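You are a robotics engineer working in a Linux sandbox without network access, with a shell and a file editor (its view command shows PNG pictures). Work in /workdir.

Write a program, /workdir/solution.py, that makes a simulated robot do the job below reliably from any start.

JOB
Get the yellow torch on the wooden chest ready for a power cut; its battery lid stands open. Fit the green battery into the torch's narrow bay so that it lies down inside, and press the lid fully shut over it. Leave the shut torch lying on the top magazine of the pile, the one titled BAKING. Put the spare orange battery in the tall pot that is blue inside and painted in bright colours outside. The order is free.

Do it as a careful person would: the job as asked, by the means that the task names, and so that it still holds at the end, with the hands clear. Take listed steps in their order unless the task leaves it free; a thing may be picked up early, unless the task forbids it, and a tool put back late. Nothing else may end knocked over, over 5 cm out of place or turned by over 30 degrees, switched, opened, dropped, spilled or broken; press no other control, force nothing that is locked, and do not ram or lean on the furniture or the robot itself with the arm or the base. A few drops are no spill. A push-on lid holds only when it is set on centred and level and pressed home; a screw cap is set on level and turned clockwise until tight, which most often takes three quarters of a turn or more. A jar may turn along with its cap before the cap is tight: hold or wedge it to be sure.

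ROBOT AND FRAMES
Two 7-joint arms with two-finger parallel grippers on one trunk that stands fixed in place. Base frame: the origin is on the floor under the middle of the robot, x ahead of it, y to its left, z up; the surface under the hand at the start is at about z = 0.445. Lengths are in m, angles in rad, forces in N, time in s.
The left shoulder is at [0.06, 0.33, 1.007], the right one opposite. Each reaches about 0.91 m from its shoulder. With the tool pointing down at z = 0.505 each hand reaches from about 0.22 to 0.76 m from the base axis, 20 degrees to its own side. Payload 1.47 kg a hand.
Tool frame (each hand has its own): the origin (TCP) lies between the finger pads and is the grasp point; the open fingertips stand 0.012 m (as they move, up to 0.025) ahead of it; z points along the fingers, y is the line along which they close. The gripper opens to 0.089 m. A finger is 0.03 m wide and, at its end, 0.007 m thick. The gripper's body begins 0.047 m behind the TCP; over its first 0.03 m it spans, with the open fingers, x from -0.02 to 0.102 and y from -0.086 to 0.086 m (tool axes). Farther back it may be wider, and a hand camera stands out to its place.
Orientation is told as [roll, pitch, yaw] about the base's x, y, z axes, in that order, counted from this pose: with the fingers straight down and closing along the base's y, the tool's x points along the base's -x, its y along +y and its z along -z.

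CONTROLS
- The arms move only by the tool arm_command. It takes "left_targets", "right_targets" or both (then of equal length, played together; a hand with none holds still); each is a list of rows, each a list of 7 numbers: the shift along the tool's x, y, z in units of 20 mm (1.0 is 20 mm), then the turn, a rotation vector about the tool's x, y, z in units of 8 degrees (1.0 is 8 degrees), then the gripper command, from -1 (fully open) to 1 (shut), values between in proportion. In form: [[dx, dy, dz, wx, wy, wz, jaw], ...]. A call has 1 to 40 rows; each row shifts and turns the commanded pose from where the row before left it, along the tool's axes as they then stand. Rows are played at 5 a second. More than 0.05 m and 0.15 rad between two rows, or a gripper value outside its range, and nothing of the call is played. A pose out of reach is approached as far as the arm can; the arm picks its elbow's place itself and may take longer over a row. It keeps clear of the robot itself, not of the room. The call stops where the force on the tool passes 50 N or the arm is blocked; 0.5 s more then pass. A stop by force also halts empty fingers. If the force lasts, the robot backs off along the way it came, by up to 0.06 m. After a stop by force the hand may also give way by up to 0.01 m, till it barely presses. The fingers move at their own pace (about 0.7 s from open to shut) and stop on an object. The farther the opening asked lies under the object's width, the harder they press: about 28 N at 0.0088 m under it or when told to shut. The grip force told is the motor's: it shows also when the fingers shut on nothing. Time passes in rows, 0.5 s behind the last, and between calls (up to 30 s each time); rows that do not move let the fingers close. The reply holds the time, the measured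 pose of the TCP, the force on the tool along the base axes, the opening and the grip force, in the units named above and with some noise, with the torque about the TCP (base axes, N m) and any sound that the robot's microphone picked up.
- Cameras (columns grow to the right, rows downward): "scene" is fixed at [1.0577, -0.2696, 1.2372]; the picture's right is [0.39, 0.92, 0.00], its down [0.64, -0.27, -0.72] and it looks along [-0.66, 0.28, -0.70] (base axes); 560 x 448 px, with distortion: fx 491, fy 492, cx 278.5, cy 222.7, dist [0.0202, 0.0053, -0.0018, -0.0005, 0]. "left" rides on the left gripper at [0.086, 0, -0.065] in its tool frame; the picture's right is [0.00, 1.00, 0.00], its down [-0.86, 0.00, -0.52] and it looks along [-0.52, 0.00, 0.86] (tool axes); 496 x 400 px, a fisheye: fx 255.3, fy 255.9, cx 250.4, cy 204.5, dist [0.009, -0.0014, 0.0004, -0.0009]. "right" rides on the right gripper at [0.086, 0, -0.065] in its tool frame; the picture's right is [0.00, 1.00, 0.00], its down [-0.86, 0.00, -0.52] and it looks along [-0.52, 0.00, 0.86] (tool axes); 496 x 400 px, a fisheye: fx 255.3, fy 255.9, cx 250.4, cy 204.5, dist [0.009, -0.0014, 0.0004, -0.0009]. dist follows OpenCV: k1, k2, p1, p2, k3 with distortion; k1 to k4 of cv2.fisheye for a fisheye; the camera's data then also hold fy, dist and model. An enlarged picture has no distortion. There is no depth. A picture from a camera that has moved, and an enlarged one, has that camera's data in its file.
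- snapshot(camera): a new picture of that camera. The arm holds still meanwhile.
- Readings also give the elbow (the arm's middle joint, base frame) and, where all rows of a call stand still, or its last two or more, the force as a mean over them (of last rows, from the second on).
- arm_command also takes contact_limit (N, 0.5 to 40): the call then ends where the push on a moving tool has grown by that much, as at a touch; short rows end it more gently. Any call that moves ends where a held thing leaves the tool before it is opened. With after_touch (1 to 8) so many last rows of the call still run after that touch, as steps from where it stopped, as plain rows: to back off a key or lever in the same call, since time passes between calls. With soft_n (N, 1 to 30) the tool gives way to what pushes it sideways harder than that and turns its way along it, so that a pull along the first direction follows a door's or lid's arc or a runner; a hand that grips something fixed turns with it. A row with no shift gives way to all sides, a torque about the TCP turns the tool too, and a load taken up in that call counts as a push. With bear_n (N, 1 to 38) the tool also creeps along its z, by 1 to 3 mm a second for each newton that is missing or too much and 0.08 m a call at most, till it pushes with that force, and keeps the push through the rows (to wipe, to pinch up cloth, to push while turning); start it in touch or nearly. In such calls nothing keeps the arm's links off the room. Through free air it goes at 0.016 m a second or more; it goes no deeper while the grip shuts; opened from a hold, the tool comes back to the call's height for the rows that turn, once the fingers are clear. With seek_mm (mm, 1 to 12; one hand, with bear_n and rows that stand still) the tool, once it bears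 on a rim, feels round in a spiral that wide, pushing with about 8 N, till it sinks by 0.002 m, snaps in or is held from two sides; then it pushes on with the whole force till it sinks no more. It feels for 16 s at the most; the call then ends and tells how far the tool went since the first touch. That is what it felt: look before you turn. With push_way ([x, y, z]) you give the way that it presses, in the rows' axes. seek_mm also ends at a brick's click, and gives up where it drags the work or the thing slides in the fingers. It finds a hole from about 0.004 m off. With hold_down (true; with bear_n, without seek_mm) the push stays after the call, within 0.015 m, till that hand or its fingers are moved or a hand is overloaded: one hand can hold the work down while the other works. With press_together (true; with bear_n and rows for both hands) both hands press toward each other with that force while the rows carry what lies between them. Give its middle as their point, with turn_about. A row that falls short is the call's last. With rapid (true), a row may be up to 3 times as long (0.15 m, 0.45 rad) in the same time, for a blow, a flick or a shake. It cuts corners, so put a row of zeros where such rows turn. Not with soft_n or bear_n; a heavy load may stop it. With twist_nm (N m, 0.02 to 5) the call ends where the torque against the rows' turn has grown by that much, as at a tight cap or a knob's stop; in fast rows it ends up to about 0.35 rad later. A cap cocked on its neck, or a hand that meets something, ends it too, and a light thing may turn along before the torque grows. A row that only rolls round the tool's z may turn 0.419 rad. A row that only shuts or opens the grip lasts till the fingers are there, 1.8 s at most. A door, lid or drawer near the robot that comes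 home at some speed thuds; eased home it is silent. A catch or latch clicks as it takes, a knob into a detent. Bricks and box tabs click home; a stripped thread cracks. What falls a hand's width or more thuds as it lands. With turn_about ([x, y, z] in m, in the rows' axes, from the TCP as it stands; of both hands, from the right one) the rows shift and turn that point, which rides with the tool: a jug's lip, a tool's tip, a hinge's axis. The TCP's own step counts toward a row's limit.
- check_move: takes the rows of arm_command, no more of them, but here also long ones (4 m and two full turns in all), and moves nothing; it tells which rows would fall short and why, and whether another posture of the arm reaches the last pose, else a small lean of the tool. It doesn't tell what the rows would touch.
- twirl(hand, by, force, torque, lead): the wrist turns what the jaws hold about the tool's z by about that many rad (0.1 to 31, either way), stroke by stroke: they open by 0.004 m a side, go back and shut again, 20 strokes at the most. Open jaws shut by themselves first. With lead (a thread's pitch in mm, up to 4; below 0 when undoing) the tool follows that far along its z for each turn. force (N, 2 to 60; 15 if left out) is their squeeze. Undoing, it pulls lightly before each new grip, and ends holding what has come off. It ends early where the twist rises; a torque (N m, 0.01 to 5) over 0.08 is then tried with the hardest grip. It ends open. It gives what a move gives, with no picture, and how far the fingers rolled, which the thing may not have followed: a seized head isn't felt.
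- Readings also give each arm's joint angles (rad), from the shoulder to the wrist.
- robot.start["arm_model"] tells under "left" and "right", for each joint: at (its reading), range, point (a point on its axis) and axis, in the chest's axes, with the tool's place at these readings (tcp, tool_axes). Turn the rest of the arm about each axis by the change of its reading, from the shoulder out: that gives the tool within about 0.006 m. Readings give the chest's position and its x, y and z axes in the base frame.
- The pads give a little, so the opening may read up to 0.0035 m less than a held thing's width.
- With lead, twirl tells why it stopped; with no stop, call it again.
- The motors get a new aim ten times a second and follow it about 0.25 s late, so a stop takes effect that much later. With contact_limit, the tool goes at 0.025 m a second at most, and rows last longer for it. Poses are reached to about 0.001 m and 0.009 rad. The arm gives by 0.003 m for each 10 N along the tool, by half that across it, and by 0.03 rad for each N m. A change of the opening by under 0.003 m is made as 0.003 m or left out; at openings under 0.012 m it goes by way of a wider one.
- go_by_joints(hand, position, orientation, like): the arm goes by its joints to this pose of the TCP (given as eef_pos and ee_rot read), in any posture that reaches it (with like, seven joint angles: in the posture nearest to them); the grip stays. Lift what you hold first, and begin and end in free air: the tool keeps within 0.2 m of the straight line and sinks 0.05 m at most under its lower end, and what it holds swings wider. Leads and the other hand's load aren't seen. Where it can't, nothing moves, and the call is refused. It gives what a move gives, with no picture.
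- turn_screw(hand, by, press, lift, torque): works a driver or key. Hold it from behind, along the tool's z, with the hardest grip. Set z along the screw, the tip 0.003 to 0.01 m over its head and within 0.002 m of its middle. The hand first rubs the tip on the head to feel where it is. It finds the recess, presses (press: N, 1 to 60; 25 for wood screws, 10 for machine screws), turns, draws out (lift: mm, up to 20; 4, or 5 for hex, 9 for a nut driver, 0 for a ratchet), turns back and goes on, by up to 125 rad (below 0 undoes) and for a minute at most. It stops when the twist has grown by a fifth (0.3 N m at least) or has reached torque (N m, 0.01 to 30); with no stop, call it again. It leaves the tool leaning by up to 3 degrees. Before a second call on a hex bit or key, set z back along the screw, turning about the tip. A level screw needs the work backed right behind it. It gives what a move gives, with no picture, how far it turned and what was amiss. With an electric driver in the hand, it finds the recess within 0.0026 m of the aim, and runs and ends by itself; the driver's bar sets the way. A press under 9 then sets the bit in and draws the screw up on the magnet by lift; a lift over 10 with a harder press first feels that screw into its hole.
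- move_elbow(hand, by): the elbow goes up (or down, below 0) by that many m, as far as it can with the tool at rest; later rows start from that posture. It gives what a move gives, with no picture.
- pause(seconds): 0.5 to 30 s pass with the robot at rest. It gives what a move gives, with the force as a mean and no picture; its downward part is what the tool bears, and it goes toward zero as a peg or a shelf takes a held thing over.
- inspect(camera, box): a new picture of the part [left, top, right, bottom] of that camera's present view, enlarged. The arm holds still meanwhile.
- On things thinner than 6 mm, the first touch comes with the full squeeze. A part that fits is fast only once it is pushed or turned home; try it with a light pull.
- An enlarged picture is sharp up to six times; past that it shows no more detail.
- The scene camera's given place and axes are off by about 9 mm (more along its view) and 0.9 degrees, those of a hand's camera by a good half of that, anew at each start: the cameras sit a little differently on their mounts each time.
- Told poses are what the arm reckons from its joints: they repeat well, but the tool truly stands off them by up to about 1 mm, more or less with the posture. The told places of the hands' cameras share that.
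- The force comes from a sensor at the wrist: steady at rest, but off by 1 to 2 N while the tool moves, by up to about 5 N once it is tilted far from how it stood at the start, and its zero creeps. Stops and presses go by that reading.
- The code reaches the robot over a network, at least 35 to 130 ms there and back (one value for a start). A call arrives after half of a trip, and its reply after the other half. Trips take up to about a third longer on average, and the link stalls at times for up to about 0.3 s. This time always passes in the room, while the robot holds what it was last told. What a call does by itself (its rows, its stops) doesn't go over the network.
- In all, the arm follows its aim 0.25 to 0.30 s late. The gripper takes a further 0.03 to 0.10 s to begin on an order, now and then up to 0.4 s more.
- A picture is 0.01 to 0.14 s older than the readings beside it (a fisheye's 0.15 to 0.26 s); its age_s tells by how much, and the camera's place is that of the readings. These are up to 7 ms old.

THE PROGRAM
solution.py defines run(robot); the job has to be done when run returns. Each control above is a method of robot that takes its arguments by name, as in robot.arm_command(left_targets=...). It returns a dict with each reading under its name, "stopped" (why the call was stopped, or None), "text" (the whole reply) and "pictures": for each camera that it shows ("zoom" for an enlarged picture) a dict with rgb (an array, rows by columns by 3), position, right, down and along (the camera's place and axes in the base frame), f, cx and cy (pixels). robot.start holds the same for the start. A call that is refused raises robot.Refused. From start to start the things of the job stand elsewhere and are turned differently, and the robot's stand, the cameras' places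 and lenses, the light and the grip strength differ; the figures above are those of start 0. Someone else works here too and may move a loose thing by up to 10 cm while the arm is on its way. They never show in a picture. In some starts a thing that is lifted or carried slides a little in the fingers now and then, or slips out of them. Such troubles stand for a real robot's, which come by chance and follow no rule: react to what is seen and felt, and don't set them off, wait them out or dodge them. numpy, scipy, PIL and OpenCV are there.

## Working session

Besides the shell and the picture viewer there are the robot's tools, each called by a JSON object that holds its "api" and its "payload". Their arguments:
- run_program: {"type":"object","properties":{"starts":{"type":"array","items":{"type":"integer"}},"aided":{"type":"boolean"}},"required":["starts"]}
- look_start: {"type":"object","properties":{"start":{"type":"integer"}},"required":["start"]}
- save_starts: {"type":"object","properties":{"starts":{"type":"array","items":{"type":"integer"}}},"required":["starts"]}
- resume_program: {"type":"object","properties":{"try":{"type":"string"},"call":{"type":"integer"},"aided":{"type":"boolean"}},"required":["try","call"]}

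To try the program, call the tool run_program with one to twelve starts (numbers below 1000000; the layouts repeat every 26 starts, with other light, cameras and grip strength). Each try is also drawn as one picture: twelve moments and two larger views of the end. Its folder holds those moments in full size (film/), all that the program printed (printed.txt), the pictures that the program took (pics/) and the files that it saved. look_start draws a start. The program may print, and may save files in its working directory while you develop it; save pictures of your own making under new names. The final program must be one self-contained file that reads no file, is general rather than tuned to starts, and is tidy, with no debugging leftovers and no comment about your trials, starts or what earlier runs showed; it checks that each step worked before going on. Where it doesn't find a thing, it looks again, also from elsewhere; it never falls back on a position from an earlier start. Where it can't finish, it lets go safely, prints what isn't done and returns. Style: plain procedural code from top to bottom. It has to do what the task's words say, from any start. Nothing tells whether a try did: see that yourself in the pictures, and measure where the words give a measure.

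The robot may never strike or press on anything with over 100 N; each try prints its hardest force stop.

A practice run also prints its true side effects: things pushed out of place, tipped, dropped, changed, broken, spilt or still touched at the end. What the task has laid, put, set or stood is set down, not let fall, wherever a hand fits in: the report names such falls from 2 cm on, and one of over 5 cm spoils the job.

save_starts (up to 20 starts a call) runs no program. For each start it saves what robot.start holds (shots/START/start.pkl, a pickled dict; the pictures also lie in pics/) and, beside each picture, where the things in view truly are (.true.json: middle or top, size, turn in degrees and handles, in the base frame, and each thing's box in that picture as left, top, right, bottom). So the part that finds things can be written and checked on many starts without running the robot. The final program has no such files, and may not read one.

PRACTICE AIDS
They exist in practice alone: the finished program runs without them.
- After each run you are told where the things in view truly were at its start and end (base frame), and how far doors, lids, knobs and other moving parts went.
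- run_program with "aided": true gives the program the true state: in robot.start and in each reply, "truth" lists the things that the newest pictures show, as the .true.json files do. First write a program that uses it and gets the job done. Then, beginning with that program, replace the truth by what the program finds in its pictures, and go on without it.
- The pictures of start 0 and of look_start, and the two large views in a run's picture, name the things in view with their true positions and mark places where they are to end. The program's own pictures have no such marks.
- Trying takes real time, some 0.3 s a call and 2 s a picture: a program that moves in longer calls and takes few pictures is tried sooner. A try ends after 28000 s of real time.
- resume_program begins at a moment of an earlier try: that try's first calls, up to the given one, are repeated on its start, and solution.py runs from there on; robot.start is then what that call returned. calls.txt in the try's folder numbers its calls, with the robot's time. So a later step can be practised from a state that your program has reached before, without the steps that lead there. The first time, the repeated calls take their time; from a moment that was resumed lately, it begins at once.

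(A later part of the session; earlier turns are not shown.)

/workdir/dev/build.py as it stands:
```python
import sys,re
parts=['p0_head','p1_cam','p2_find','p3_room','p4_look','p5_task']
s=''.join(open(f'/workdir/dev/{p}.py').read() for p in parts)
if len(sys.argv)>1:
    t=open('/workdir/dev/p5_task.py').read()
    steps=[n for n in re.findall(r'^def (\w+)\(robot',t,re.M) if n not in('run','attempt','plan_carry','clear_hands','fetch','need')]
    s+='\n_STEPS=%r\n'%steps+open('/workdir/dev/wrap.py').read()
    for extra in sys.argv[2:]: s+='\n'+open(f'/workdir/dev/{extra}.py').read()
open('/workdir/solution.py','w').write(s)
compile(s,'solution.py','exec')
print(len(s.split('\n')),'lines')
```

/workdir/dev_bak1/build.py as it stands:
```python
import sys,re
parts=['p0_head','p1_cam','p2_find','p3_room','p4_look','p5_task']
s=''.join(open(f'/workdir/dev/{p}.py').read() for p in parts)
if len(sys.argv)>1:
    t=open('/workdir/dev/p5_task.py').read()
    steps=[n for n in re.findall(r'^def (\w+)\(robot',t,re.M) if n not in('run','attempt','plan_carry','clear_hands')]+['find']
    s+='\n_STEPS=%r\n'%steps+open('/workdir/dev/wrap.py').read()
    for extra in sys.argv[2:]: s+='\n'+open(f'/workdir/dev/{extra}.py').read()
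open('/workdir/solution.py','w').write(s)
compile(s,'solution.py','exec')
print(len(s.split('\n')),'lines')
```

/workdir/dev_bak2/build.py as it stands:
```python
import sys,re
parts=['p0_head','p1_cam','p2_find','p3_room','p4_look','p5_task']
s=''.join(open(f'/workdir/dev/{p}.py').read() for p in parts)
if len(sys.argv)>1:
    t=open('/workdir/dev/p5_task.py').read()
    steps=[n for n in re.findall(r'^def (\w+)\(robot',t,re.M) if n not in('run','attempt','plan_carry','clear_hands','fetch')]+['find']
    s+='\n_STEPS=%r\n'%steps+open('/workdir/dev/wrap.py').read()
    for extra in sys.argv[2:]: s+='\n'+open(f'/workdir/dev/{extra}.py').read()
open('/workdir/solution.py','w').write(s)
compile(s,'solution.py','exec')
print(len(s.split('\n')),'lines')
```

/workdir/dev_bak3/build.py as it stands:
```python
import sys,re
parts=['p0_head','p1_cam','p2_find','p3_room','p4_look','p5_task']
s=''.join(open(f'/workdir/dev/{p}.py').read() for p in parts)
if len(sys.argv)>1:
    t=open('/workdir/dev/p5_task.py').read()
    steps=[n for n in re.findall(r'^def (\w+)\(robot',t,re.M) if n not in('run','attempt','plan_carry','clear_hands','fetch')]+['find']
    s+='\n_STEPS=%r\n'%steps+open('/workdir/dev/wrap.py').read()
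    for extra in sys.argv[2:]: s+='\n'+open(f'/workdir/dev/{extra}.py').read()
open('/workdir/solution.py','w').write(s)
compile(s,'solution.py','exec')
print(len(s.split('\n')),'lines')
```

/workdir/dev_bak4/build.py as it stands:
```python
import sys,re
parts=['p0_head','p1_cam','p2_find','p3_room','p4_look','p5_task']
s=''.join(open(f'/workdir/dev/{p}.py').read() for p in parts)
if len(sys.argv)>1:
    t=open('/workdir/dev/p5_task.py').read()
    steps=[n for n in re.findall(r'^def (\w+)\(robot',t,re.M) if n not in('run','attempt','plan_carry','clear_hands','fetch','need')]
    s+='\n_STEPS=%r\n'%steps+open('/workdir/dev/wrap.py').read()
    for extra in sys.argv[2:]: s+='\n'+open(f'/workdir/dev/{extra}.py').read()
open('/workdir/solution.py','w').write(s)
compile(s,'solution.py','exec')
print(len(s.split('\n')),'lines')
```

```bash
cd /workdir && python dev/build.py && cp solution.py final_v4.py && mkdir -p dev_bak5 && cp dev/p*.py dev_bak5/; cat dev/verify.py
```

```text
1577 lines
"""per run: look into the pot, last zoom (battery in bay), last hand picture (torch on pile), last scene frame"""
import sys,glob,cv2,numpy as np,os
rows=[]
for r in sys.argv[1:]:
    P=sorted(glob.glob(r+'/pics/*_left.png')+glob.glob(r+'/pics/*_right.png'))
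    def blue(p):
        h=cv2.cvtColor(cv2.imread(p),cv2.COLOR_BGR2HSV); m=(h[...,0]>88)&(h[...,0]<108)&(h[...,1]>70); return m
    B=[(blue(p).sum(),p) for p in P]; top=max(B)[0]
    pot=[p for n,p in B if n>.8*top][-1]; ys,xs=np.nonzero(blue(pot)); cx,cy=int(np.median(xs)),int(np.median(ys))
    im=cv2.copyMakeBorder(cv2.imread(pot),120,120,120,120,0)[cy:cy+240,cx:cx+240]
    F=sorted(glob.glob(r+'/film/*.png'))
    t=[im,cv2.imread(sorted(glob.glob(r+'/pics/*_zoom.png'))[-1]),cv2.imread(P[-1])[:,48:448]]
    t=[cv2.resize(x,(210,210),interpolation=cv2.INTER_AREA) for x in t]
    row=np.hstack(t); cv2.putText(row,r.split('start')[1],(4,22),0,.8,(255,255,255),2); rows.append(row)
if len(rows)%2: rows.append(0*rows[0])
cv2.imwrite('/workdir/dev/m1.png',np.vstack([np.hstack(rows[i:i+2]) for i in range(0,len(rows),2)]))
```

{"api": "run_program", "payload": {"starts": [206,207,208,209,210,211,212,213,214,215,216,217]}}

```text
start 206: the program ran to its end; ended at 414 s after 263 calls; force stops 0; side effects: none; picture: runs/045_start206/film.png
truly, at the start (base frame, m): rechargeable battery middle [0.661, -0.068, 0.461], turned 5.0 degrees; battery bay of the torch top [0.437, -0.067, 0.45], turned -164.0 degrees; battery lid of the torch middle [0.451, -0.114, 0.532], turned to 100.0 degrees (shut 0.0, open 100.0); torch middle [0.432, -0.047, 0.473], turned -164.0 degrees; magazine middle [0.533, 0.244, 0.479], turned 91.0 degrees; rechargeable battery middle [0.574, -0.197, 0.461], turned 24.0 degrees; painted pot middle [0.569, -0.083, 0.52], turned 2.0 degrees; magazine middle [0.533, 0.239, 0.471], turned 98.0 degrees; torch switch middle [0.421, -0.01, 0.51], turned to -0.0 degrees (shut 0.0, open 50.0); magazine middle [0.533, 0.237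, 0.464], turned 90.0 degrees; magazine middle [0.533, 0.244, 0.456], turned 96.0 degrees; magazine middle [0.533, 0.24, 0.449], turned 94.0 degrees; chest lid middle [0.49, 0.19, 0.428], turned to -0.0 degrees (shut 0.0, open 98.0)
truly, at the end (base frame, m): rechargeable battery middle [0.529, 0.262, 0.504], turned 3.0 degrees; battery bay of the torch top [0.532, 0.262, 0.487], turned 3.0 degrees; battery lid of the torch middle [0.532, 0.26, 0.528], turned to -0.0 degrees (shut 0.0, open 100.0); torch middle [0.533, 0.242, 0.51], turned 3.0 degrees; magazine middle [0.533, 0.244, 0.479], turned 91.0 degrees; painted pot middle [0.57, -0.08, 0.52], turned 6.0 degrees; tv remote channel up key middle [0.466, 0.5, 0.466], slid to -0.0 (shut 0.0, open 0.002); tv remote power key middle [0.43, 0.5, 0.466], slid to -0.0 (shut 0.0, open 0.002); tv remote mute key middle [0.5, 0.5, 0.466], slid to -0.0 (shut 0.0, open 0.002); disc player remote play key middle [0.45, 0.59, 0.466], slid to -0.0 (shut 0.0, open 0.002); disc player remote eject key middle [0.52, 0.59, 0.466], slid to -0.0 (shut 0.0, open 0.002); tv remote middle [0.518, 0.5, 0.455], turned 90.0 degrees; disc player remote middle [0.538, 0.59, 0.455], turned 90.0 degrees; torch switch middle [0.536, 0.203, 0.548], turned to -0.0 degrees (shut 0.0, open 50.0); magazine middle [0.533, 0.239, 0.471], turned 98.0 degrees; magazine middle [0.533, 0.237, 0.464], turned 90.0 degrees
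truly, parts that move: battery lid of the torch turns from 0 (shut) to 100 (open) degrees: 100 at the start, -0 to 100 on the way, -0 at the end; torch switch turns from 0 (shut) to 50 (open) degrees: -0 at the start, -0 to -0 on the way, -0 at the end; chest lid turns from 0 (shut) to 98 (open) degrees: -0 at the start, -0 to -0 on the way, -0 at the end; tv remote mute key slides from 0 (shut) to 2 (open) mm: -0 at the start, -0 to -0 on the way, -0 at the end; tv remote channel up key slides from 0 (shut) to 2 (open) mm: -0 at the start, -0 to -0 on the way, -0 at the end; tv remote power key slides from 0 (shut) to 2 (open) mm: -0 at the start, -0 to -0 on the way, -0 at the end; disc player remote play key slides from 0 (shut) to 2 (open) mm: -0 at the start, -0 to -0 on the way, -0 at the end; disc player remote stop key slides from 0 (shut) to 2 (open) mm: -0 at the start, -0 to -0 on the way, -0 at the end
fit_green: the fingers met something beside the torch
fit_green: the green lay where the fingers could not take it
The job is done.

start 207: the program ran to its end; ended at 301 s after 205 calls; force stops 1, the hardest at 50 N; side effects: none; picture: runs/045_start207/film.png
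truly, at the start (base frame, m): rechargeable battery middle [0.648, 0.034, 0.461], turned -141.0 degrees; battery bay of the torch top [0.452, 0.117, 0.45], turned -11.0 degrees; battery lid of the torch middle [0.462, 0.165, 0.532], turned to 100.0 degrees (shut 0.0, open 100.0); torch middle [0.449, 0.097, 0.473], turned -11.0 degrees; magazine middle [0.485, 0.344, 0.479], turned 91.0 degrees; rechargeable battery middle [0.641, -0.19, 0.461], turned -10.0 degrees; painted pot middle [0.376, -0.194, 0.52], turned -51.0 degrees; magazine middle [0.485, 0.339, 0.471], turned 98.0 degrees; magazine middle [0.485, 0.337, 0.464], turned 90.0 degrees; magazine middle [0.485, 0.344, 0.456], turned 96.0 degrees; magazine middle [0.485, 0.34, 0.449], turned 94.0 degrees
truly, at the end (base frame, m): rechargeable battery middle [0.491, 0.365, 0.503], turned 1.0 degrees; battery bay of the torch top [0.488, 0.365, 0.487], turned 1.0 degrees; battery lid of the torch middle [0.488, 0.363, 0.528], turned to -0.0 degrees (shut 0.0, open 100.0); torch middle [0.489, 0.345, 0.51], turned 1.0 degrees; magazine middle [0.485, 0.344, 0.479], turned 91.0 degrees; painted pot middle [0.376, -0.194, 0.52], turned -51.0 degrees; tv remote mute key middle [0.452, 0.6, 0.466], slid to -0.0 (shut 0.0, open 0.002); tv remote channel up key middle [0.418, 0.6, 0.466], slid to -0.0 (shut 0.0, open 0.002); tv remote middle [0.47, 0.6, 0.455], turned 90.0 degrees; tv remote power key middle [0.382, 0.6, 0.466], slid to -0.0 (shut 0.0, open 0.002); torch switch middle [0.489, 0.306, 0.548], turned to -0.0 degrees (shut 0.0, open 50.0); disc player remote eject key middle [0.472, 0.69, 0.466], slid to -0.0 (shut 0.0, open 0.002); disc player remote stop key middle [0.438, 0.69, 0.466], slid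 to -0.0 (shut 0.0, open 0.002); disc player remote play key middle [0.402, 0.69, 0.466], slid to -0.0 (shut 0.0, open 0.002); disc player remote middle [0.49, 0.69, 0.455], turned 90.0 degrees; magazine middle [0.485, 0.339, 0.471], turned 98.0 degrees
truly, parts that move: battery lid of the torch turns from 0 (shut) to 100 (open) degrees: 100 at the start, -0 to 100 on the way, -0 at the end; tv remote mute key slides from 0 (shut) to 2 (open) mm: -0 at the start, -0 to -0 on the way, -0 at the end; tv remote channel up key slides from 0 (shut) to 2 (open) mm: -0 at the start, -0 to -0 on the way, -0 at the end; tv remote power key slides from 0 (shut) to 2 (open) mm: -0 at the start, -0 to -0 on the way, -0 at the end; disc player remote eject key slides from 0 (shut) to 2 (open) mm: -0 at the start, -0 to -0 on the way, -0 at the end; disc player remote stop key slides from 0 (shut) to 2 (open) mm: -0 at the start, -0 to -0 on the way, -0 at the end; disc player remote play key slides from 0 (shut) to 2 (open) mm: -0 at the start, -0 to -0 on the way, -0 at the end; torch switch turns from 0 (shut) to 50 (open) degrees: -0 at the start, -0 to -0 on the way, -0 at the end
survey_chest: the left hand finds no way
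pot_orange: the orange is not where it was
The job is done.

start 208: the program ran to its end; ended at 395 s after 265 calls; force stops 0; side effects: none; picture: runs/045_start208/film.png
truly, at the start (base frame, m): rechargeable battery middle [0.69, -0.061, 0.461], turned -134.0 degrees; battery bay of the torch top [0.489, 0.041, 0.45], turned -114.0 degrees; battery lid of the torch middle [0.534, 0.02, 0.532], turned to 100.0 degrees (shut 0.0, open 100.0); torch middle [0.471, 0.049, 0.473], turned -114.0 degrees; magazine middle [0.519, 0.294, 0.479], turned 91.0 degrees; rechargeable battery middle [0.596, -0.106, 0.461], turned 64.0 degrees; painted pot middle [0.458, -0.235, 0.52], turned 95.0 degrees; magazine middle [0.519, 0.289, 0.471], turned 98.0 degrees; magazine middle [0.519, 0.287, 0.464], turned 90.0 degrees; magazine middle [0.519, 0.294, 0.456], turned 96.0 degrees; magazine middle [0.519, 0.29, 0.449], turned 94.0 degrees; chest lid middle [0.54, 0.24, 0.428], turned to -0.0 degrees (shut 0.0, open 98.0); torch switch middle [0.436, 0.065, 0.51], turned to -0.0 degrees (shut 0.0, open 50.0); tv remote mute key middle [0.486, 0.55, 0.466], slid to -0.0 (shut 0.0, open 0.002); tv remote middle [0.504, 0.55, 0.455], turned 90.0 degrees; tv remote channel up key middle [0.452, 0.55, 0.466], slid to -0.0 (shut 0.0, open 0.002)
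truly, at the end (base frame, m): rechargeable battery middle [0.516, 0.316, 0.503], turned -177.0 degrees; battery bay of the torch top [0.519, 0.316, 0.487], turned 3.0 degrees; battery lid of the torch middle [0.519, 0.315, 0.528], turned to -0.0 degrees (shut 0.0, open 100.0); torch middle [0.52, 0.296, 0.51], turned 3.0 degrees; magazine middle [0.519, 0.294, 0.479], turned 91.0 degrees; rechargeable battery middle [0.458, -0.235, 0.465], turned 57.0 degrees; painted pot middle [0.458, -0.235, 0.52], turned 95.0 degrees; tv remote channel up key middle [0.452, 0.55, 0.466], slid to -0.0 (shut 0.0, open 0.002); tv remote mute key middle [0.486, 0.55, 0.466], slid to -0.0 (shut 0.0, open 0.002); tv remote power key middle [0.416, 0.55, 0.466], slid to -0.0 (shut 0.0, open 0.002); tv remote middle [0.504, 0.55, 0.455], turned 90.0 degrees; disc player remote stop key middle [0.472, 0.64, 0.466], slid to -0.0 (shut 0.0, open 0.002); disc player remote play key middle [0.436, 0.64, 0.466], slid to -0.0 (shut 0.0, open 0.002); disc player remote eject key middle [0.506, 0.64, 0.466], slid to -0.0 (shut 0.0, open 0.002); disc player remote middle [0.524, 0.64, 0.455], turned 90.0 degrees; torch switch middle [0.522, 0.257, 0.548], turned to -0.0 degrees (shut 0.0, open 50.0)
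truly, parts that move: battery lid of the torch turns from 0 (shut) to 100 (open) degrees: 100 at the start, -0 to 100 on the way, -0 at the end; chest lid turns from 0 (shut) to 98 (open) degrees: -0 at the start, -0 to -0 on the way, -0 at the end; torch switch turns from 0 (shut) to 50 (open) degrees: -0 at the start, -0 to -0 on the way, -0 at the end; tv remote mute key slides from 0 (shut) to 2 (open) mm: -0 at the start, -0 to -0 on the way, -0 at the end; tv remote channel up key slides from 0 (shut) to 2 (open) mm: -0 at the start, -0 to -0 on the way, -0 at the end; tv remote power key slides from 0 (shut) to 2 (open) mm: -0 at the start, -0 to -0 on the way, -0 at the end; disc player remote stop key slides from 0 (shut) to 2 (open) mm: -0 at the start, -0 to -0 on the way, -0 at the end; disc player remote play key slides from 0 (shut) to 2 (open) mm: -0 at the start, -0 to -0 on the way, -0 at the end
fit_green: the green slipped out of the fingers
fit_green: the fingers met something beside the green
The job is done.

start 209: the program ran to its end; ended at 235 s after 153 calls; force stops 0; side effects: none; picture: runs/045_start209/film.png
truly, at the start (base frame, m): rechargeable battery middle [0.639, -0.116, 0.461], turned 120.0 degrees; battery bay of the torch top [0.489, -0.032, 0.45], turned 95.0 degrees; battery lid of the torch middle [0.44, -0.036, 0.532], turned to 100.0 degrees (shut 0.0, open 100.0); torch middle [0.509, -0.03, 0.473], turned 95.0 degrees; magazine middle [0.435, 0.355, 0.479], turned 91.0 degrees; rechargeable battery middle [0.593, 0.103, 0.461], turned 110.0 degrees; painted pot middle [0.382, -0.243, 0.52], turned 37.0 degrees
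truly, at the end (base frame, m): rechargeable battery middle [0.436, 0.333, 0.504], turned -178.0 degrees; battery bay of the torch top [0.439, 0.333, 0.487], turned -178.0 degrees; battery lid of the torch middle [0.439, 0.335, 0.528], turned to -0.0 degrees (shut 0.0, open 100.0); torch middle [0.438, 0.353, 0.51], turned -178.0 degrees; magazine middle [0.435, 0.355, 0.479], turned 91.0 degrees; painted pot middle [0.382, -0.243, 0.52], turned 37.0 degrees; torch switch middle [0.437, 0.392, 0.548], turned to -0.0 degrees (shut 0.0, open 50.0); tv remote mute key middle [0.402, 0.611, 0.466], slid to -0.0 (shut 0.0, open 0.002); tv remote middle [0.42, 0.611, 0.455], turned 90.0 degrees; tv remote channel up key middle [0.368, 0.611, 0.466], slid to -0.0 (shut 0.0, open 0.002); tv remote power key middle [0.332, 0.611, 0.466], slid to -0.0 (shut 0.0, open 0.002); magazine middle [0.435, 0.35, 0.471], turned 98.0 degrees; disc player remote stop key middle [0.388, 0.701, 0.466], slid to -0.0 (shut 0.0, open 0.002); magazine middle [0.435, 0.348, 0.464], turned 90.0 degrees; disc player remote middle [0.44, 0.701, 0.455], turned 90.0 degrees; magazine middle [0.435, 0.355, 0.456], turned 96.0 degrees
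truly, parts that move: battery lid of the torch turns from 0 (shut) to 100 (open) degrees: 100 at the start, -0 to 100 on the way, -0 at the end; torch switch turns from 0 (shut) to 50 (open) degrees: -0 at the start, -0 to -0 on the way, -0 at the end; chest lid turns from 0 (shut) to 98 (open) degrees: -0 at the start, -0 to -0 on the way, -0 at the end; tv remote mute key slides from 0 (shut) to 2 (open) mm: -0 at the start, -0 to -0 on the way, -0 at the end; tv remote channel up key slides from 0 (shut) to 2 (open) mm: -0 at the start, -0 to -0 on the way, -0 at the end; tv remote power key slides from 0 (shut) to 2 (open) mm: -0 at the start, -0 to -0 on the way, -0 at the end; disc player remote stop key slides from 0 (shut) to 2 (open) mm: -0 at the start, -0 to -0 on the way, -0 at the end; chest hasp turns from 0 (shut) to 150 (open) degrees: 0 at the start, 0 to 0 on the way, 0 at the end
The job is done.

start 210: the program ran to its end; ended at 231 s after 149 calls; force stops 0; side effects: none; picture: runs/045_start210/film.png
truly, at the start (base frame, m): rechargeable battery middle [0.616, -0.262, 0.461], turned 138.0 degrees; battery bay of the torch top [0.292, -0.071, 0.45], turned 132.0 degrees; battery lid of the torch middle [0.256, -0.104, 0.532], turned to 100.0 degrees (shut 0.0, open 100.0); torch middle [0.307, -0.058, 0.473], turned 132.0 degrees; magazine middle [0.435, 0.198, 0.479], turned 91.0 degrees; rechargeable battery middle [0.523, -0.157, 0.461], turned -97.0 degrees; painted pot middle [0.349, -0.289, 0.52], turned -77.0 degrees; magazine middle [0.435, 0.193, 0.471], turned 98.0 degrees; magazine middle [0.435, 0.191, 0.464], turned 90.0 degrees; magazine middle [0.435, 0.198, 0.456], turned 96.0 degrees; chest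 lid middle [0.49, 0.19, 0.428], turned to -0.0 degrees (shut 0.0, open 98.0); magazine middle [0.435, 0.194, 0.449], turned 94.0 degrees; torch switch middle [0.336, -0.032, 0.51], turned to -0.0 degrees (shut 0.0, open 50.0)
truly, at the end (base frame, m): rechargeable battery middle [0.435, 0.177, 0.503], turned -178.0 degrees; battery bay of the torch top [0.435, 0.177, 0.487], turned -178.0 degrees; battery lid of the torch middle [0.435, 0.178, 0.528], turned to -0.0 degrees (shut 0.0, open 100.0); torch middle [0.434, 0.197, 0.51], turned -178.0 degrees; magazine middle [0.435, 0.198, 0.479], turned 91.0 degrees; painted pot middle [0.349, -0.289, 0.52], turned -77.0 degrees; disc player remote eject key middle [0.422, 0.544, 0.466], slid to -0.0 (shut 0.0, open 0.002); disc player remote stop key middle [0.388, 0.544, 0.466], slid to -0.0 (shut 0.0, open 0.002); disc player remote middle [0.44, 0.544, 0.455], turned 90.0 degrees; tv remote mute key middle [0.402, 0.454, 0.466], slid to -0.0 (shut 0.0, open 0.002); disc player remote play key middle [0.352, 0.544, 0.466], slid to -0.0 (shut 0.0, open 0.002); tv remote middle [0.42, 0.454, 0.455], turned 90.0 degrees; tv remote channel up key middle [0.368, 0.454, 0.466], slid to -0.0 (shut 0.0, open 0.002); tv remote power key middle [0.332, 0.454, 0.466], slid to -0.0 (shut 0.0, open 0.002); torch switch middle [0.433, 0.235, 0.548], turned to -0.0 degrees (shut 0.0, open 50.0); magazine middle [0.435, 0.193, 0.471], turned 98.0 degrees
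truly, parts that move: battery lid of the torch turns from 0 (shut) to 100 (open) degrees: 100 at the start, -0 to 100 on the way, -0 at the end; chest lid turns from 0 (shut) to 98 (open) degrees: -0 at the start, -0 to -0 on the way, -0 at the end; torch switch turns from 0 (shut) to 50 (open) degrees: -0 at the start, -0 to -0 on the way, -0 at the end; tv remote mute key slides from 0 (shut) to 2 (open) mm: -0 at the start, -0 to -0 on the way, -0 at the end; tv remote channel up key slides from 0 (shut) to 2 (open) mm: -0 at the start, -0 to -0 on the way, -0 at the end; tv remote power key slides from 0 (shut) to 2 (open) mm: -0 at the start, -0 to -0 on the way, -0 at the end; disc player remote eject key slides from 0 (shut) to 2 (open) mm: -0 at the start, -0 to -0 on the way, -0 at the end; disc player remote stop key slides from 0 (shut) to 2 (open) mm: -0 at the start, -0 to -0 on the way, -0 at the end
The job is done.

start 211: the program ran to its end; ended at 219 s after 150 calls; force stops 0; side effects: none; picture: runs/045_start211/film.png
truly, at the start (base frame, m): rechargeable battery middle [0.551, -0.036, 0.461], turned 98.0 degrees; battery bay of the torch top [0.48, 0.115, 0.45], turned 80.0 degrees; battery lid of the torch middle [0.432, 0.123, 0.532], turned to 100.0 degrees (shut 0.0, open 100.0); torch middle [0.5, 0.111, 0.473], turned 80.0 degrees; magazine middle [0.535, 0.364, 0.479], turned 91.0 degrees; rechargeable battery middle [0.584, -0.165, 0.461], turned -167.0 degrees; painted pot middle [0.457, -0.181, 0.52], turned 4.0 degrees; magazine middle [0.535, 0.359, 0.471], turned 98.0 degrees; magazine middle [0.535, 0.357, 0.464], turned 90.0 degrees; magazine middle [0.535, 0.364, 0.456], turned 96.0 degrees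; magazine middle [0.535, 0.36, 0.449], turned 94.0 degrees; torch switch middle [0.538, 0.105, 0.51], turned to -0.0 degrees (shut 0.0, open 50.0); chest lid middle [0.59, 0.24, 0.428], turned to -0.0 degrees (shut 0.0, open 98.0)
truly, at the end (base frame, m): rechargeable battery middle [0.539, 0.386, 0.503], turned 3.0 degrees; battery bay of the torch top [0.536, 0.386, 0.487], turned 3.0 degrees; battery lid of the torch middle [0.536, 0.384, 0.528], turned to -0.0 degrees (shut 0.0, open 100.0); torch middle [0.537, 0.366, 0.51], turned 3.0 degrees; magazine middle [0.535, 0.364, 0.479], turned 91.0 degrees; painted pot middle [0.457, -0.181, 0.52], turned 4.0 degrees; tv remote channel up key middle [0.468, 0.62, 0.466], slid to -0.0 (shut 0.0, open 0.002); tv remote power key middle [0.432, 0.62, 0.466], slid to -0.0 (shut 0.0, open 0.002); tv remote mute key middle [0.502, 0.62, 0.466], slid to -0.0 (shut 0.0, open 0.002); torch switch middle [0.539, 0.327, 0.548], turned to -0.0 degrees (shut 0.0, open 50.0); tv remote middle [0.52, 0.62, 0.455], turned 90.0 degrees; magazine middle [0.535, 0.359, 0.471], turned 98.0 degrees; disc player remote play key middle [0.452, 0.71, 0.466], slid to -0.0 (shut 0.0, open 0.002); disc player remote stop key middle [0.488, 0.71, 0.466], slid to -0.0 (shut 0.0, open 0.002); disc player remote eject key middle [0.522, 0.71, 0.466], slid to -0.0 (shut 0.0, open 0.002); magazine middle [0.535, 0.357, 0.464], turned 90.0 degrees
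truly, parts that move: battery lid of the torch turns from 0 (shut) to 100 (open) degrees: 100 at the start, -0 to 100 on the way, -0 at the end; torch switch turns from 0 (shut) to 50 (open) degrees: -0 at the start, -0 to -0 on the way, -0 at the end; chest lid turns from 0 (shut) to 98 (open) degrees: -0 at the start, -0 to -0 on the way, -0 at the end; tv remote channel up key slides from 0 (shut) to 2 (open) mm: -0 at the start, -0 to -0 on the way, -0 at the end; tv remote power key slides from 0 (shut) to 2 (open) mm: -0 at the start, -0 to -0 on the way, -0 at the end; tv remote mute key slides from 0 (shut) to 2 (open) mm: -0 at the start, -0 to -0 on the way, -0 at the end; disc player remote play key slides from 0 (shut) to 2 (open) mm: -0 at the start, -0 to -0 on the way, -0 at the end; disc player remote stop key slides from 0 (shut) to 2 (open) mm: -0 at the start, -0 to -0 on the way, -0 at the end
The job is done.

start 212: the program ran to its end; ended at 253 s after 178 calls; force stops 0; side effects: none; picture: runs/045_start212/film.png
truly, at the start (base frame, m): rechargeable battery middle [0.582, -0.124, 0.461], turned -91.0 degrees; battery bay of the torch top [0.488, 0.015, 0.45], turned 139.0 degrees; battery lid of the torch middle [0.456, -0.022, 0.532], turned to 100.0 degrees (shut 0.0, open 100.0); torch middle [0.501, 0.03, 0.473], turned 139.0 degrees; magazine middle [0.524, 0.294, 0.479], turned 91.0 degrees; rechargeable battery middle [0.551, -0.204, 0.461], turned -31.0 degrees; painted pot middle [0.304, 0.046, 0.52], turned -88.0 degrees; torch switch middle [0.526, 0.06, 0.51], turned to -0.0 degrees (shut 0.0, open 50.0); magazine middle [0.524, 0.289, 0.471], turned 98.0 degrees; magazine middle [0.524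, 0.287, 0.464], turned 90.0 degrees; magazine middle [0.524, 0.294, 0.456], turned 96.0 degrees; magazine middle [0.524, 0.29, 0.449], turned 94.0 degrees; chest lid middle [0.49, 0.24, 0.428], turned to -0.0 degrees (shut 0.0, open 98.0)
truly, at the end (base frame, m): rechargeable battery middle [0.526, 0.272, 0.503], turned -178.0 degrees; battery bay of the torch top [0.526, 0.272, 0.487], turned -179.0 degrees; battery lid of the torch middle [0.526, 0.273, 0.528], turned to -0.0 degrees (shut 0.0, open 100.0); torch middle [0.525, 0.292, 0.51], turned -179.0 degrees; magazine middle [0.524, 0.294, 0.479], turned 91.0 degrees; painted pot middle [0.304, 0.047, 0.52], turned -88.0 degrees; tv remote channel up key middle [0.457, 0.55, 0.466], slid to -0.0 (shut 0.0, open 0.002); tv remote mute key middle [0.491, 0.55, 0.466], slid to -0.0 (shut 0.0, open 0.002); tv remote power key middle [0.421, 0.55, 0.466], slid to -0.0 (shut 0.0, open 0.002); tv remote middle [0.509, 0.55, 0.455], turned 90.0 degrees; torch switch middle [0.525, 0.331, 0.548], turned to -0.0 degrees (shut 0.0, open 50.0); disc player remote stop key middle [0.477, 0.64, 0.466], slid to -0.0 (shut 0.0, open 0.002); disc player remote play key middle [0.441, 0.64, 0.466], slid to -0.0 (shut 0.0, open 0.002); disc player remote eject key middle [0.511, 0.64, 0.466], slid to -0.0 (shut 0.0, open 0.002); disc player remote middle [0.529, 0.64, 0.455], turned 90.0 degrees; magazine middle [0.524, 0.289, 0.471], turned 98.0 degrees
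truly, parts that move: battery lid of the torch turns from 0 (shut) to 100 (open) degrees: 100 at the start, -0 to 100 on the way, -0 at the end; torch switch turns from 0 (shut) to 50 (open) degrees: -0 at the start, -0 to -0 on the way, -0 at the end; chest lid turns from 0 (shut) to 98 (open) degrees: -0 at the start, -0 to -0 on the way, -0 at the end; tv remote channel up key slides from 0 (shut) to 2 (open) mm: -0 at the start, -0 to -0 on the way, -0 at the end; tv remote mute key slides from 0 (shut) to 2 (open) mm: -0 at the start, -0 to -0 on the way, -0 at the end; tv remote power key slides from 0 (shut) to 2 (open) mm: -0 at the start, -0 to -0 on the way, -0 at the end; disc player remote stop key slides from 0 (shut) to 2 (open) mm: -0 at the start, -0 to -0 on the way, -0 at the end; disc player remote play key slides from 0 (shut) to 2 (open) mm: -0 at the start, -0 to -0 on the way, -0 at the end
pot_orange: the orange is not where it was
The job is done.

start 213: the program ran to its end; ended at 415 s after 275 calls; force stops 0; side effects: none; picture: runs/045_start213/film.png
truly, at the start (base frame, m): rechargeable battery middle [0.674, -0.307, 0.461], turned -60.0 degrees; battery bay of the torch top [0.534, -0.086, 0.45], turned -74.0 degrees; battery lid of the torch middle [0.581, -0.072, 0.532], turned to 100.0 degrees (shut 0.0, open 100.0); torch middle [0.514, -0.091, 0.473], turned -74.0 degrees; magazine middle [0.545, 0.194, 0.479], turned 91.0 degrees; rechargeable battery middle [0.516, -0.243, 0.461], turned 115.0 degrees; painted pot middle [0.313, -0.183, 0.52], turned 151.0 degrees; magazine middle [0.545, 0.189, 0.471], turned 98.0 degrees; magazine middle [0.545, 0.187, 0.464], turned 90.0 degrees; magazine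 middle [0.545, 0.194, 0.456], turned 96.0 degrees; magazine middle [0.545, 0.19, 0.449], turned 94.0 degrees; torch switch middle [0.477, -0.101, 0.51], turned to -0.0 degrees (shut 0.0, open 50.0); chest lid middle [0.49, 0.14, 0.428], turned to -0.0 degrees (shut 0.0, open 98.0)
truly, at the end (base frame, m): rechargeable battery middle [0.545, 0.21, 0.503], turned 3.0 degrees; battery bay of the torch top [0.547, 0.21, 0.487], turned 3.0 degrees; battery lid of the torch middle [0.547, 0.209, 0.528], turned to -0.0 degrees (shut 0.0, open 100.0); torch middle [0.548, 0.19, 0.51], turned 3.0 degrees; magazine middle [0.545, 0.194, 0.479], turned 91.0 degrees; painted pot middle [0.313, -0.183, 0.52], turned 150.0 degrees; disc player remote play key middle [0.462, 0.54, 0.466], slid to -0.0 (shut 0.0, open 0.002); disc player remote stop key middle [0.498, 0.54, 0.466], slid to -0.0 (shut 0.0, open 0.002); disc player remote eject key middle [0.532, 0.54, 0.466], slid to -0.0 (shut 0.0, open 0.002); tv remote power key middle [0.442, 0.45, 0.466], slid to -0.0 (shut 0.0, open 0.002); tv remote channel up key middle [0.478, 0.45, 0.466], slid to -0.0 (shut 0.0, open 0.002); tv remote mute key middle [0.512, 0.45, 0.466], slid to -0.0 (shut 0.0, open 0.002); disc player remote middle [0.55, 0.54, 0.455], turned 90.0 degrees; tv remote middle [0.53, 0.45, 0.455], turned 90.0 degrees; torch switch middle [0.55, 0.152, 0.548], turned to -0.0 degrees (shut 0.0, open 50.0); magazine middle [0.545, 0.189, 0.471], turned 98.0 degrees
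truly, parts that move: battery lid of the torch turns from 0 (shut) to 100 (open) degrees: 100 at the start, -0 to 100 on the way, -0 at the end; torch switch turns from 0 (shut) to 50 (open) degrees: -0 at the start, -0 to -0 on the way, -0 at the end; chest lid turns from 0 (shut) to 98 (open) degrees: -0 at the start, -0 to -0 on the way, -0 at the end; tv remote channel up key slides from 0 (shut) to 2 (open) mm: -0 at the start, -0 to -0 on the way, -0 at the end; tv remote mute key slides from 0 (shut) to 2 (open) mm: -0 at the start, -0 to -0 on the way, -0 at the end; tv remote power key slides from 0 (shut) to 2 (open) mm: -0 at the start, -0 to -0 on the way, -0 at the end; disc player remote play key slides from 0 (shut) to 2 (open) mm: -0 at the start, -0 to -0 on the way, -0 at the end; disc player remote stop key slides from 0 (shut) to 2 (open) mm: -0 at the start, -0 to -0 on the way, -0 at the end
fit_green: the green slipped out of the fingers
fit_green: the green slipped out of the fingers
The job is done.

start 214: the program ran to its end; ended at 317 s after 206 calls; force stops 0; side effects: none; picture: runs/045_start214/film.png
truly, at the start (base frame, m): rechargeable battery middle [0.541, -0.237, 0.461], turned 82.0 degrees; battery bay of the torch top [0.386, 0.003, 0.45], turned -121.0 degrees; battery lid of the torch middle [0.428, -0.022, 0.532], turned to 100.0 degrees (shut 0.0, open 100.0); torch middle [0.369, 0.013, 0.473], turned -121.0 degrees; magazine middle [0.477, 0.244, 0.479], turned 91.0 degrees; rechargeable battery middle [0.512, -0.102, 0.461], turned 23.0 degrees; painted pot middle [0.335, -0.163, 0.52], turned 121.0 degrees; magazine middle [0.477, 0.239, 0.471], turned 98.0 degrees; magazine middle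 [0.477, 0.237, 0.464], turned 90.0 degrees
truly, at the end (base frame, m): rechargeable battery middle [0.477, 0.264, 0.503], turned 2.0 degrees; battery bay of the torch top [0.48, 0.264, 0.487], turned 2.0 degrees; battery lid of the torch middle [0.48, 0.263, 0.528], turned to -0.0 degrees (shut 0.0, open 100.0); torch middle [0.48, 0.244, 0.51], turned 2.0 degrees; magazine middle [0.477, 0.244, 0.479], turned 90.0 degrees; painted pot middle [0.335, -0.163, 0.52], turned 121.0 degrees; tv remote mute key middle [0.444, 0.5, 0.466], slid to -0.0 (shut 0.0, open 0.002); tv remote channel up key middle [0.41, 0.5, 0.466], slid to -0.0 (shut 0.0, open 0.002); disc player remote eject key middle [0.464, 0.59, 0.466], slid to -0.0 (shut 0.0, open 0.002); disc player remote stop key middle [0.43, 0.59, 0.466], slid to -0.0 (shut 0.0, open 0.002); tv remote middle [0.462, 0.5, 0.455], turned 90.0 degrees; tv remote power key middle [0.374, 0.5, 0.466], slid to -0.0 (shut 0.0, open 0.002); disc player remote play key middle [0.394, 0.59, 0.466], slid to -0.0 (shut 0.0, open 0.002); disc player remote middle [0.482, 0.59, 0.455], turned 90.0 degrees; torch switch middle [0.481, 0.205, 0.548], turned to -0.0 degrees (shut 0.0, open 50.0); magazine middle [0.477, 0.239, 0.471], turned 98.0 degrees
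truly, parts that move: battery lid of the torch turns from 0 (shut) to 100 (open) degrees: 100 at the start, -0 to 100 on the way, -0 at the end; torch switch turns from 0 (shut) to 50 (open) degrees: -0 at the start, -0 to -0 on the way, -0 at the end; chest lid turns from 0 (shut) to 98 (open) degrees: -0 at the start, -0 to -0 on the way, -0 at the end; tv remote mute key slides from 0 (shut) to 2 (open) mm: -0 at the start, -0 to -0 on the way, -0 at the end; tv remote channel up key slides from 0 (shut) to 2 (open) mm: -0 at the start, -0 to -0 on the way, -0 at the end; disc player remote eject key slides from 0 (shut) to 2 (open) mm: -0 at the start, -0 to -0 on the way, -0 at the end; tv remote power key slides from 0 (shut) to 2 (open) mm: -0 at the start, -0 to -0 on the way, -0 at the end; disc player remote stop key slides from 0 (shut) to 2 (open) mm: -0 at the start, -0 to -0 on the way, -0 at the end
lay_torch: the torch slipped out of the fingers
The job is done.

start 215: the program ran to its end; ended at 220 s after 151 calls; force stops 0; side effects: none; picture: runs/045_start215/film.png
truly, at the start (base frame, m): rechargeable battery middle [0.607, -0.115, 0.461], turned 67.0 degrees; battery bay of the torch top [0.439, 0.034, 0.45], turned 15.0 degrees; battery lid of the torch middle [0.426, 0.081, 0.532], turned to 100.0 degrees (shut 0.0, open 100.0); torch middle [0.444, 0.015, 0.473], turned 15.0 degrees; magazine middle [0.535, 0.305, 0.479], turned 91.0 degrees; rechargeable battery middle [0.452, -0.292, 0.461], turned 158.0 degrees; painted pot middle [0.633, -0.236, 0.52], turned -112.0 degrees; magazine middle [0.535, 0.3, 0.471], turned 98.0 degrees; magazine middle [0.535, 0.298, 0.464], turned 90.0 degrees; magazine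 middle [0.535, 0.305, 0.456], turned 96.0 degrees; torch switch middle [0.454, -0.023, 0.51], turned to -0.0 degrees (shut 0.0, open 50.0); magazine middle [0.535, 0.301, 0.449], turned 94.0 degrees; chest lid middle [0.59, 0.14, 0.428], turned to -0.0 degrees (shut 0.0, open 98.0)
truly, at the end (base frame, m): rechargeable battery middle [0.54, 0.324, 0.503], turned 1.0 degrees; battery bay of the torch top [0.537, 0.324, 0.487], turned 1.0 degrees; battery lid of the torch middle [0.537, 0.323, 0.528], turned to -0.0 degrees (shut 0.0, open 100.0); torch middle [0.537, 0.304, 0.51], turned 1.0 degrees; magazine middle [0.535, 0.305, 0.479], turned 91.0 degrees; rechargeable battery middle [0.635, -0.235, 0.465], turned 146.0 degrees; painted pot middle [0.633, -0.235, 0.52], turned -112.0 degrees; tv remote channel up key middle [0.468, 0.561, 0.466], slid to -0.0 (shut 0.0, open 0.002); tv remote power key middle [0.432, 0.561, 0.466], slid to -0.0 (shut 0.0, open 0.002); tv remote mute key middle [0.502, 0.561, 0.466], slid to -0.0 (shut 0.0, open 0.002); tv remote middle [0.52, 0.561, 0.455], turned 90.0 degrees; disc player remote play key middle [0.452, 0.651, 0.466], slid to -0.0 (shut 0.0, open 0.002); disc player remote stop key middle [0.488, 0.651, 0.466], slid to -0.0 (shut 0.0, open 0.002); disc player remote eject key middle [0.522, 0.651, 0.466], slid to -0.0 (shut 0.0, open 0.002); disc player remote middle [0.54, 0.651, 0.455], turned 90.0 degrees; torch switch middle [0.538, 0.265, 0.548], turned to -0.0 degrees (shut 0.0, open 50.0)
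truly, parts that move: battery lid of the torch turns from 0 (shut) to 100 (open) degrees: 100 at the start, -0 to 100 on the way, -0 at the end; torch switch turns from 0 (shut) to 50 (open) degrees: -0 at the start, -0 to -0 on the way, -0 at the end; chest lid turns from 0 (shut) to 98 (open) degrees: -0 at the start, -0 to -0 on the way, -0 at the end; tv remote channel up key slides from 0 (shut) to 2 (open) mm: -0 at the start, -0 to -0 on the way, -0 at the end; tv remote power key slides from 0 (shut) to 2 (open) mm: -0 at the start, -0 to -0 on the way, -0 at the end; tv remote mute key slides from 0 (shut) to 2 (open) mm: -0 at the start, -0 to -0 on the way, -0 at the end; disc player remote play key slides from 0 (shut) to 2 (open) mm: -0 at the start, -0 to -0 on the way, -0 at the end; disc player remote stop key slides from 0 (shut) to 2 (open) mm: -0 at the start, -0 to -0 on the way, -0 at the end
The job is done.

start 216: the program ran to its end; ended at 277 s after 173 calls; force stops 0; side effects: none; picture: runs/045_start216/film.png
truly, at the start (base frame, m): rechargeable battery middle [0.52, -0.205, 0.461], turned -17.0 degrees; battery bay of the torch top [0.708, -0.126, 0.45], turned -169.0 degrees; battery lid of the torch middle [0.717, -0.173, 0.532], turned to 100.0 degrees (shut 0.0, open 100.0); torch middle [0.704, -0.106, 0.473], turned -169.0 degrees; magazine middle [0.485, 0.265, 0.479], turned 91.0 degrees; rechargeable battery middle [0.642, -0.002, 0.461], turned -108.0 degrees; painted pot middle [0.385, -0.021, 0.52], turned 30.0 degrees; magazine middle [0.485, 0.26, 0.471], turned 98.0 degrees; magazine middle [0.485, 0.258, 0.464], turned 90.0 degrees
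truly, at the end (base frame, m): rechargeable battery middle [0.49, 0.242, 0.503], turned -177.0 degrees; battery bay of the torch top [0.487, 0.242, 0.487], turned -177.0 degrees; battery lid of the torch middle [0.487, 0.244, 0.528], turned to -0.0 degrees (shut 0.0, open 100.0); torch middle [0.486, 0.262, 0.51], turned -177.0 degrees; magazine middle [0.485, 0.265, 0.479], turned 91.0 degrees; painted pot middle [0.385, -0.021, 0.52], turned 30.0 degrees; tv remote mute key middle [0.452, 0.521, 0.466], slid to -0.0 (shut 0.0, open 0.002); tv remote channel up key middle [0.418, 0.521, 0.466], slid to -0.0 (shut 0.0, open 0.002); tv remote middle [0.47, 0.521, 0.455], turned 90.0 degrees; tv remote power key middle [0.382, 0.521, 0.466], slid to -0.0 (shut 0.0, open 0.002); disc player remote eject key middle [0.472, 0.611, 0.466], slid to -0.0 (shut 0.0, open 0.002); disc player remote middle [0.49, 0.611, 0.455], turned 90.0 degrees; torch switch middle [0.484, 0.301, 0.548], turned to -0.0 degrees (shut 0.0, open 50.0); magazine middle [0.485, 0.26, 0.471], turned 98.0 degrees; magazine middle [0.485, 0.258, 0.464], turned 90.0 degrees; magazine middle [0.485, 0.265, 0.456], turned 96.0 degrees
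truly, parts that move: battery lid of the torch turns from 0 (shut) to 100 (open) degrees: 100 at the start, -0 to 100 on the way, -0 at the end; chest lid turns from 0 (shut) to 98 (open) degrees: -0 at the start, -0 to -0 on the way, -0 at the end; torch switch turns from 0 (shut) to 50 (open) degrees: -0 at the start, -0 to -0 on the way, -0 at the end; tv remote mute key slides from 0 (shut) to 2 (open) mm: -0 at the start, -0 to -0 on the way, -0 at the end; tv remote channel up key slides from 0 (shut) to 2 (open) mm: -0 at the start, -0 to -0 on the way, -0 at the end; tv remote power key slides from 0 (shut) to 2 (open) mm: -0 at the start, -0 to -0 on the way, -0 at the end; disc player remote eject key slides from 0 (shut) to 2 (open) mm: -0 at the start, -0 to -0 on the way, -0 at the end; chest hasp turns from 0 (shut) to 150 (open) degrees: 0 at the start, 0 to 0 on the way, 0 at the end
The job is done.

start 217: the program ran to its end; ended at 220 s after 146 calls; force stops 0; side effects: none; picture: runs/045_start217/film.png
truly, at the start (base frame, m): rechargeable battery middle [0.714, -0.212, 0.461], turned -144.0 degrees; battery bay of the torch top [0.566, -0.076, 0.45], turned 82.0 degrees; battery lid of the torch middle [0.518, -0.069, 0.532], turned to 100.0 degrees (shut 0.0, open 100.0); torch middle [0.586, -0.078, 0.473], turned 82.0 degrees; magazine middle [0.447, 0.194, 0.479], turned 91.0 degrees; rechargeable battery middle [0.596, -0.301, 0.461], turned -86.0 degrees; painted pot middle [0.35, -0.088, 0.52], turned -83.0 degrees; magazine middle [0.447, 0.189, 0.471], turned 98.0 degrees; magazine middle [0.447, 0.187, 0.464], turned 90.0 degrees; magazine middle [0.447, 0.194, 0.456], turned 96.0 degrees; magazine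 middle [0.447, 0.19, 0.449], turned 94.0 degrees; chest lid middle [0.54, 0.14, 0.428], turned to -0.0 degrees (shut 0.0, open 98.0); torch switch middle [0.624, -0.084, 0.51], turned to -0.0 degrees (shut 0.0, open 50.0)
truly, at the end (base frame, m): rechargeable battery middle [0.447, 0.171, 0.503], turned -177.0 degrees; battery bay of the torch top [0.449, 0.171, 0.487], turned -178.0 degrees; battery lid of the torch middle [0.449, 0.173, 0.528], turned to -0.0 degrees (shut 0.0, open 100.0); torch middle [0.448, 0.191, 0.51], turned -178.0 degrees; magazine middle [0.447, 0.194, 0.479], turned 91.0 degrees; rechargeable battery middle [0.349, -0.084, 0.465], turned -97.0 degrees; painted pot middle [0.35, -0.088, 0.52], turned -83.0 degrees; disc player remote eject key middle [0.434, 0.54, 0.466], slid to -0.0 (shut 0.0, open 0.002); disc player remote stop key middle [0.4, 0.54, 0.466], slid to -0.0 (shut 0.0, open 0.002); disc player remote middle [0.452, 0.54, 0.455], turned 90.0 degrees; tv remote mute key middle [0.414, 0.45, 0.466], slid to -0.0 (shut 0.0, open 0.002); disc player remote play key middle [0.364, 0.54, 0.466], slid to -0.0 (shut 0.0, open 0.002); tv remote channel up key middle [0.38, 0.45, 0.466], slid to -0.0 (shut 0.0, open 0.002); tv remote middle [0.432, 0.45, 0.455], turned 90.0 degrees; tv remote power key middle [0.344, 0.45, 0.466], slid to -0.0 (shut 0.0, open 0.002); torch switch middle [0.447, 0.23, 0.548], turned to -0.0 degrees (shut 0.0, open 50.0)
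truly, parts that move: battery lid of the torch turns from 0 (shut) to 100 (open) degrees: 100 at the start, -0 to 100 on the way, -0 at the end; chest lid turns from 0 (shut) to 98 (open) degrees: -0 at the start, -0 to -0 on the way, -0 at the end; torch switch turns from 0 (shut) to 50 (open) degrees: -0 at the start, -0 to -0 on the way, -0 at the end; tv remote mute key slides from 0 (shut) to 2 (open) mm: -0 at the start, -0 to -0 on the way, -0 at the end; tv remote channel up key slides from 0 (shut) to 2 (open) mm: -0 at the start, -0 to -0 on the way, -0 at the end; tv remote power key slides from 0 (shut) to 2 (open) mm: -0 at the start, -0 to -0 on the way, -0 at the end; disc player remote eject key slides from 0 (shut) to 2 (open) mm: -0 at the start, -0 to -0 on the way, -0 at the end; disc player remote stop key slides from 0 (shut) to 2 (open) mm: -0 at the start, -0 to -0 on the way, -0 at the end
The job is done.
```

```bash
cd /workdir; python dev/verify.py runs/045_start2{06,07,08,09,10,11,12,13,14,15,16,17}; head -20 runs/045_start207/calls.txt | cut -c1-220; grep -n -i "force\|stop" runs/045_start207/calls.txt | cut -c1-260 | head -20; ls runs/045_start207
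```

```text
1 3.2 s go_by_joints
2 3.3 s check_move
3 3.3 s check_move
4 7.3 s go_by_joints
5 7.3 s check_move
6 12.5 s arm_command
7 13.6 s pause
8 13.7 s snapshot
9 13.7 s check_move
10 17.1 s arm_command
11 18.2 s pause
12 18.3 s snapshot
13 18.3 s check_move
14 21.9 s arm_command
15 23.0 s pause
16 23.1 s snapshot
17 23.1 s check_move
18 26.1 s arm_command
19 27.2 s pause
20 27.3 s snapshot
calls.txt
film
film.png
pics
printed.txt
solution.py
```

View /workdir/dev/m1.png

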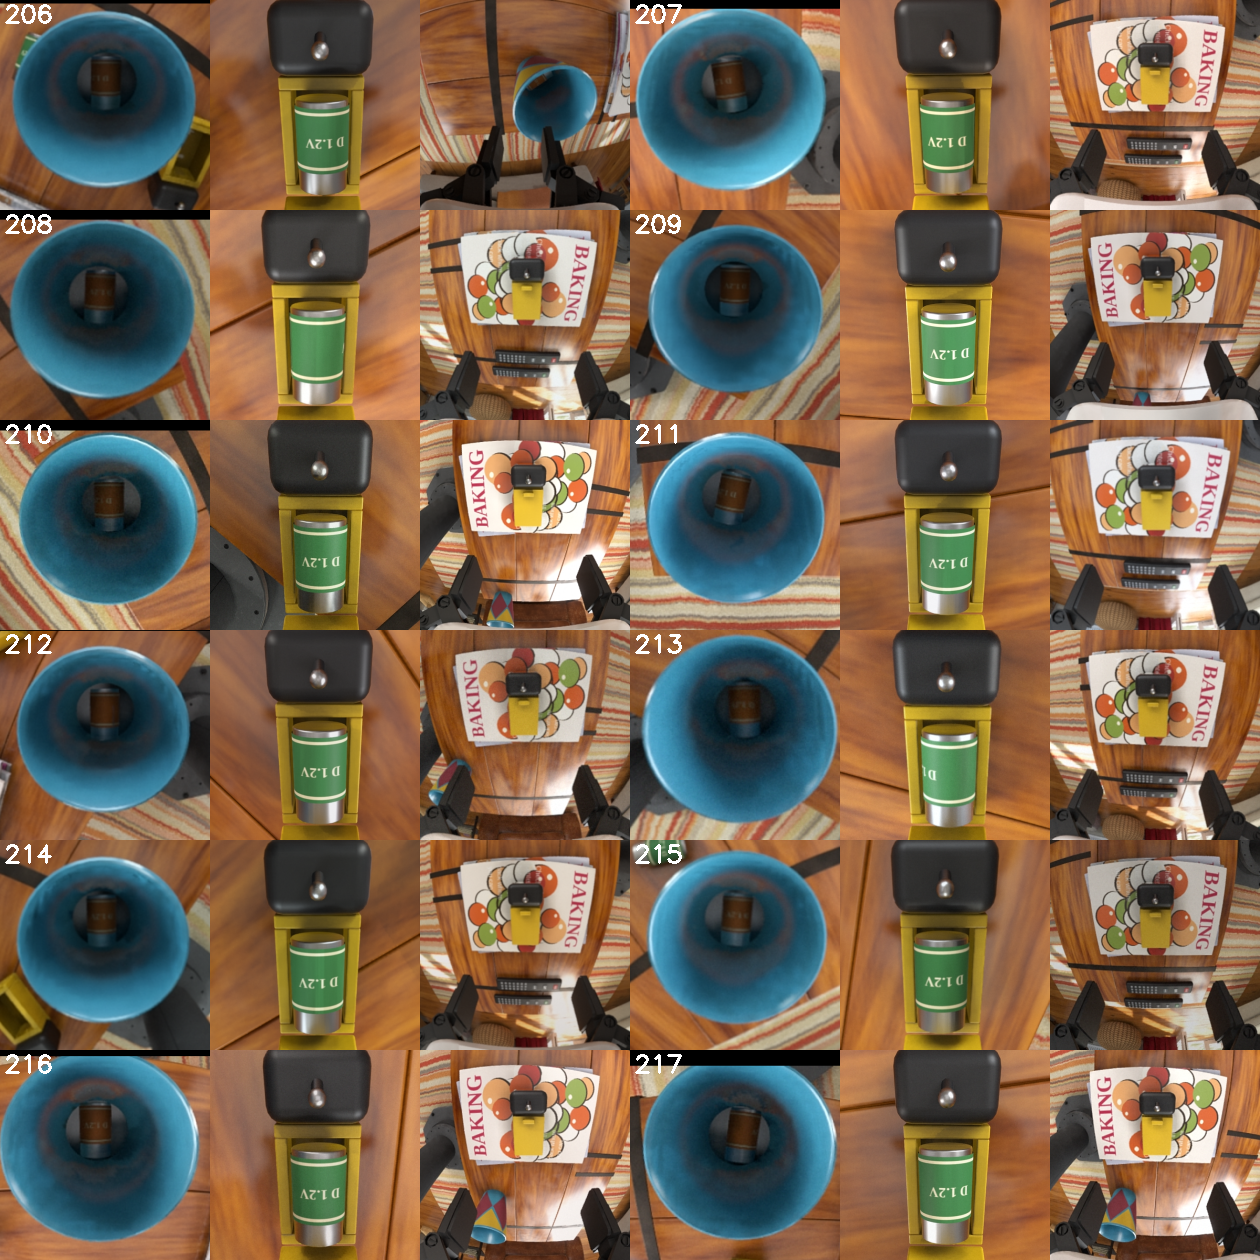

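```bash
cd /workdir && python dev/build.py dev
```

```text
1658 lines
```

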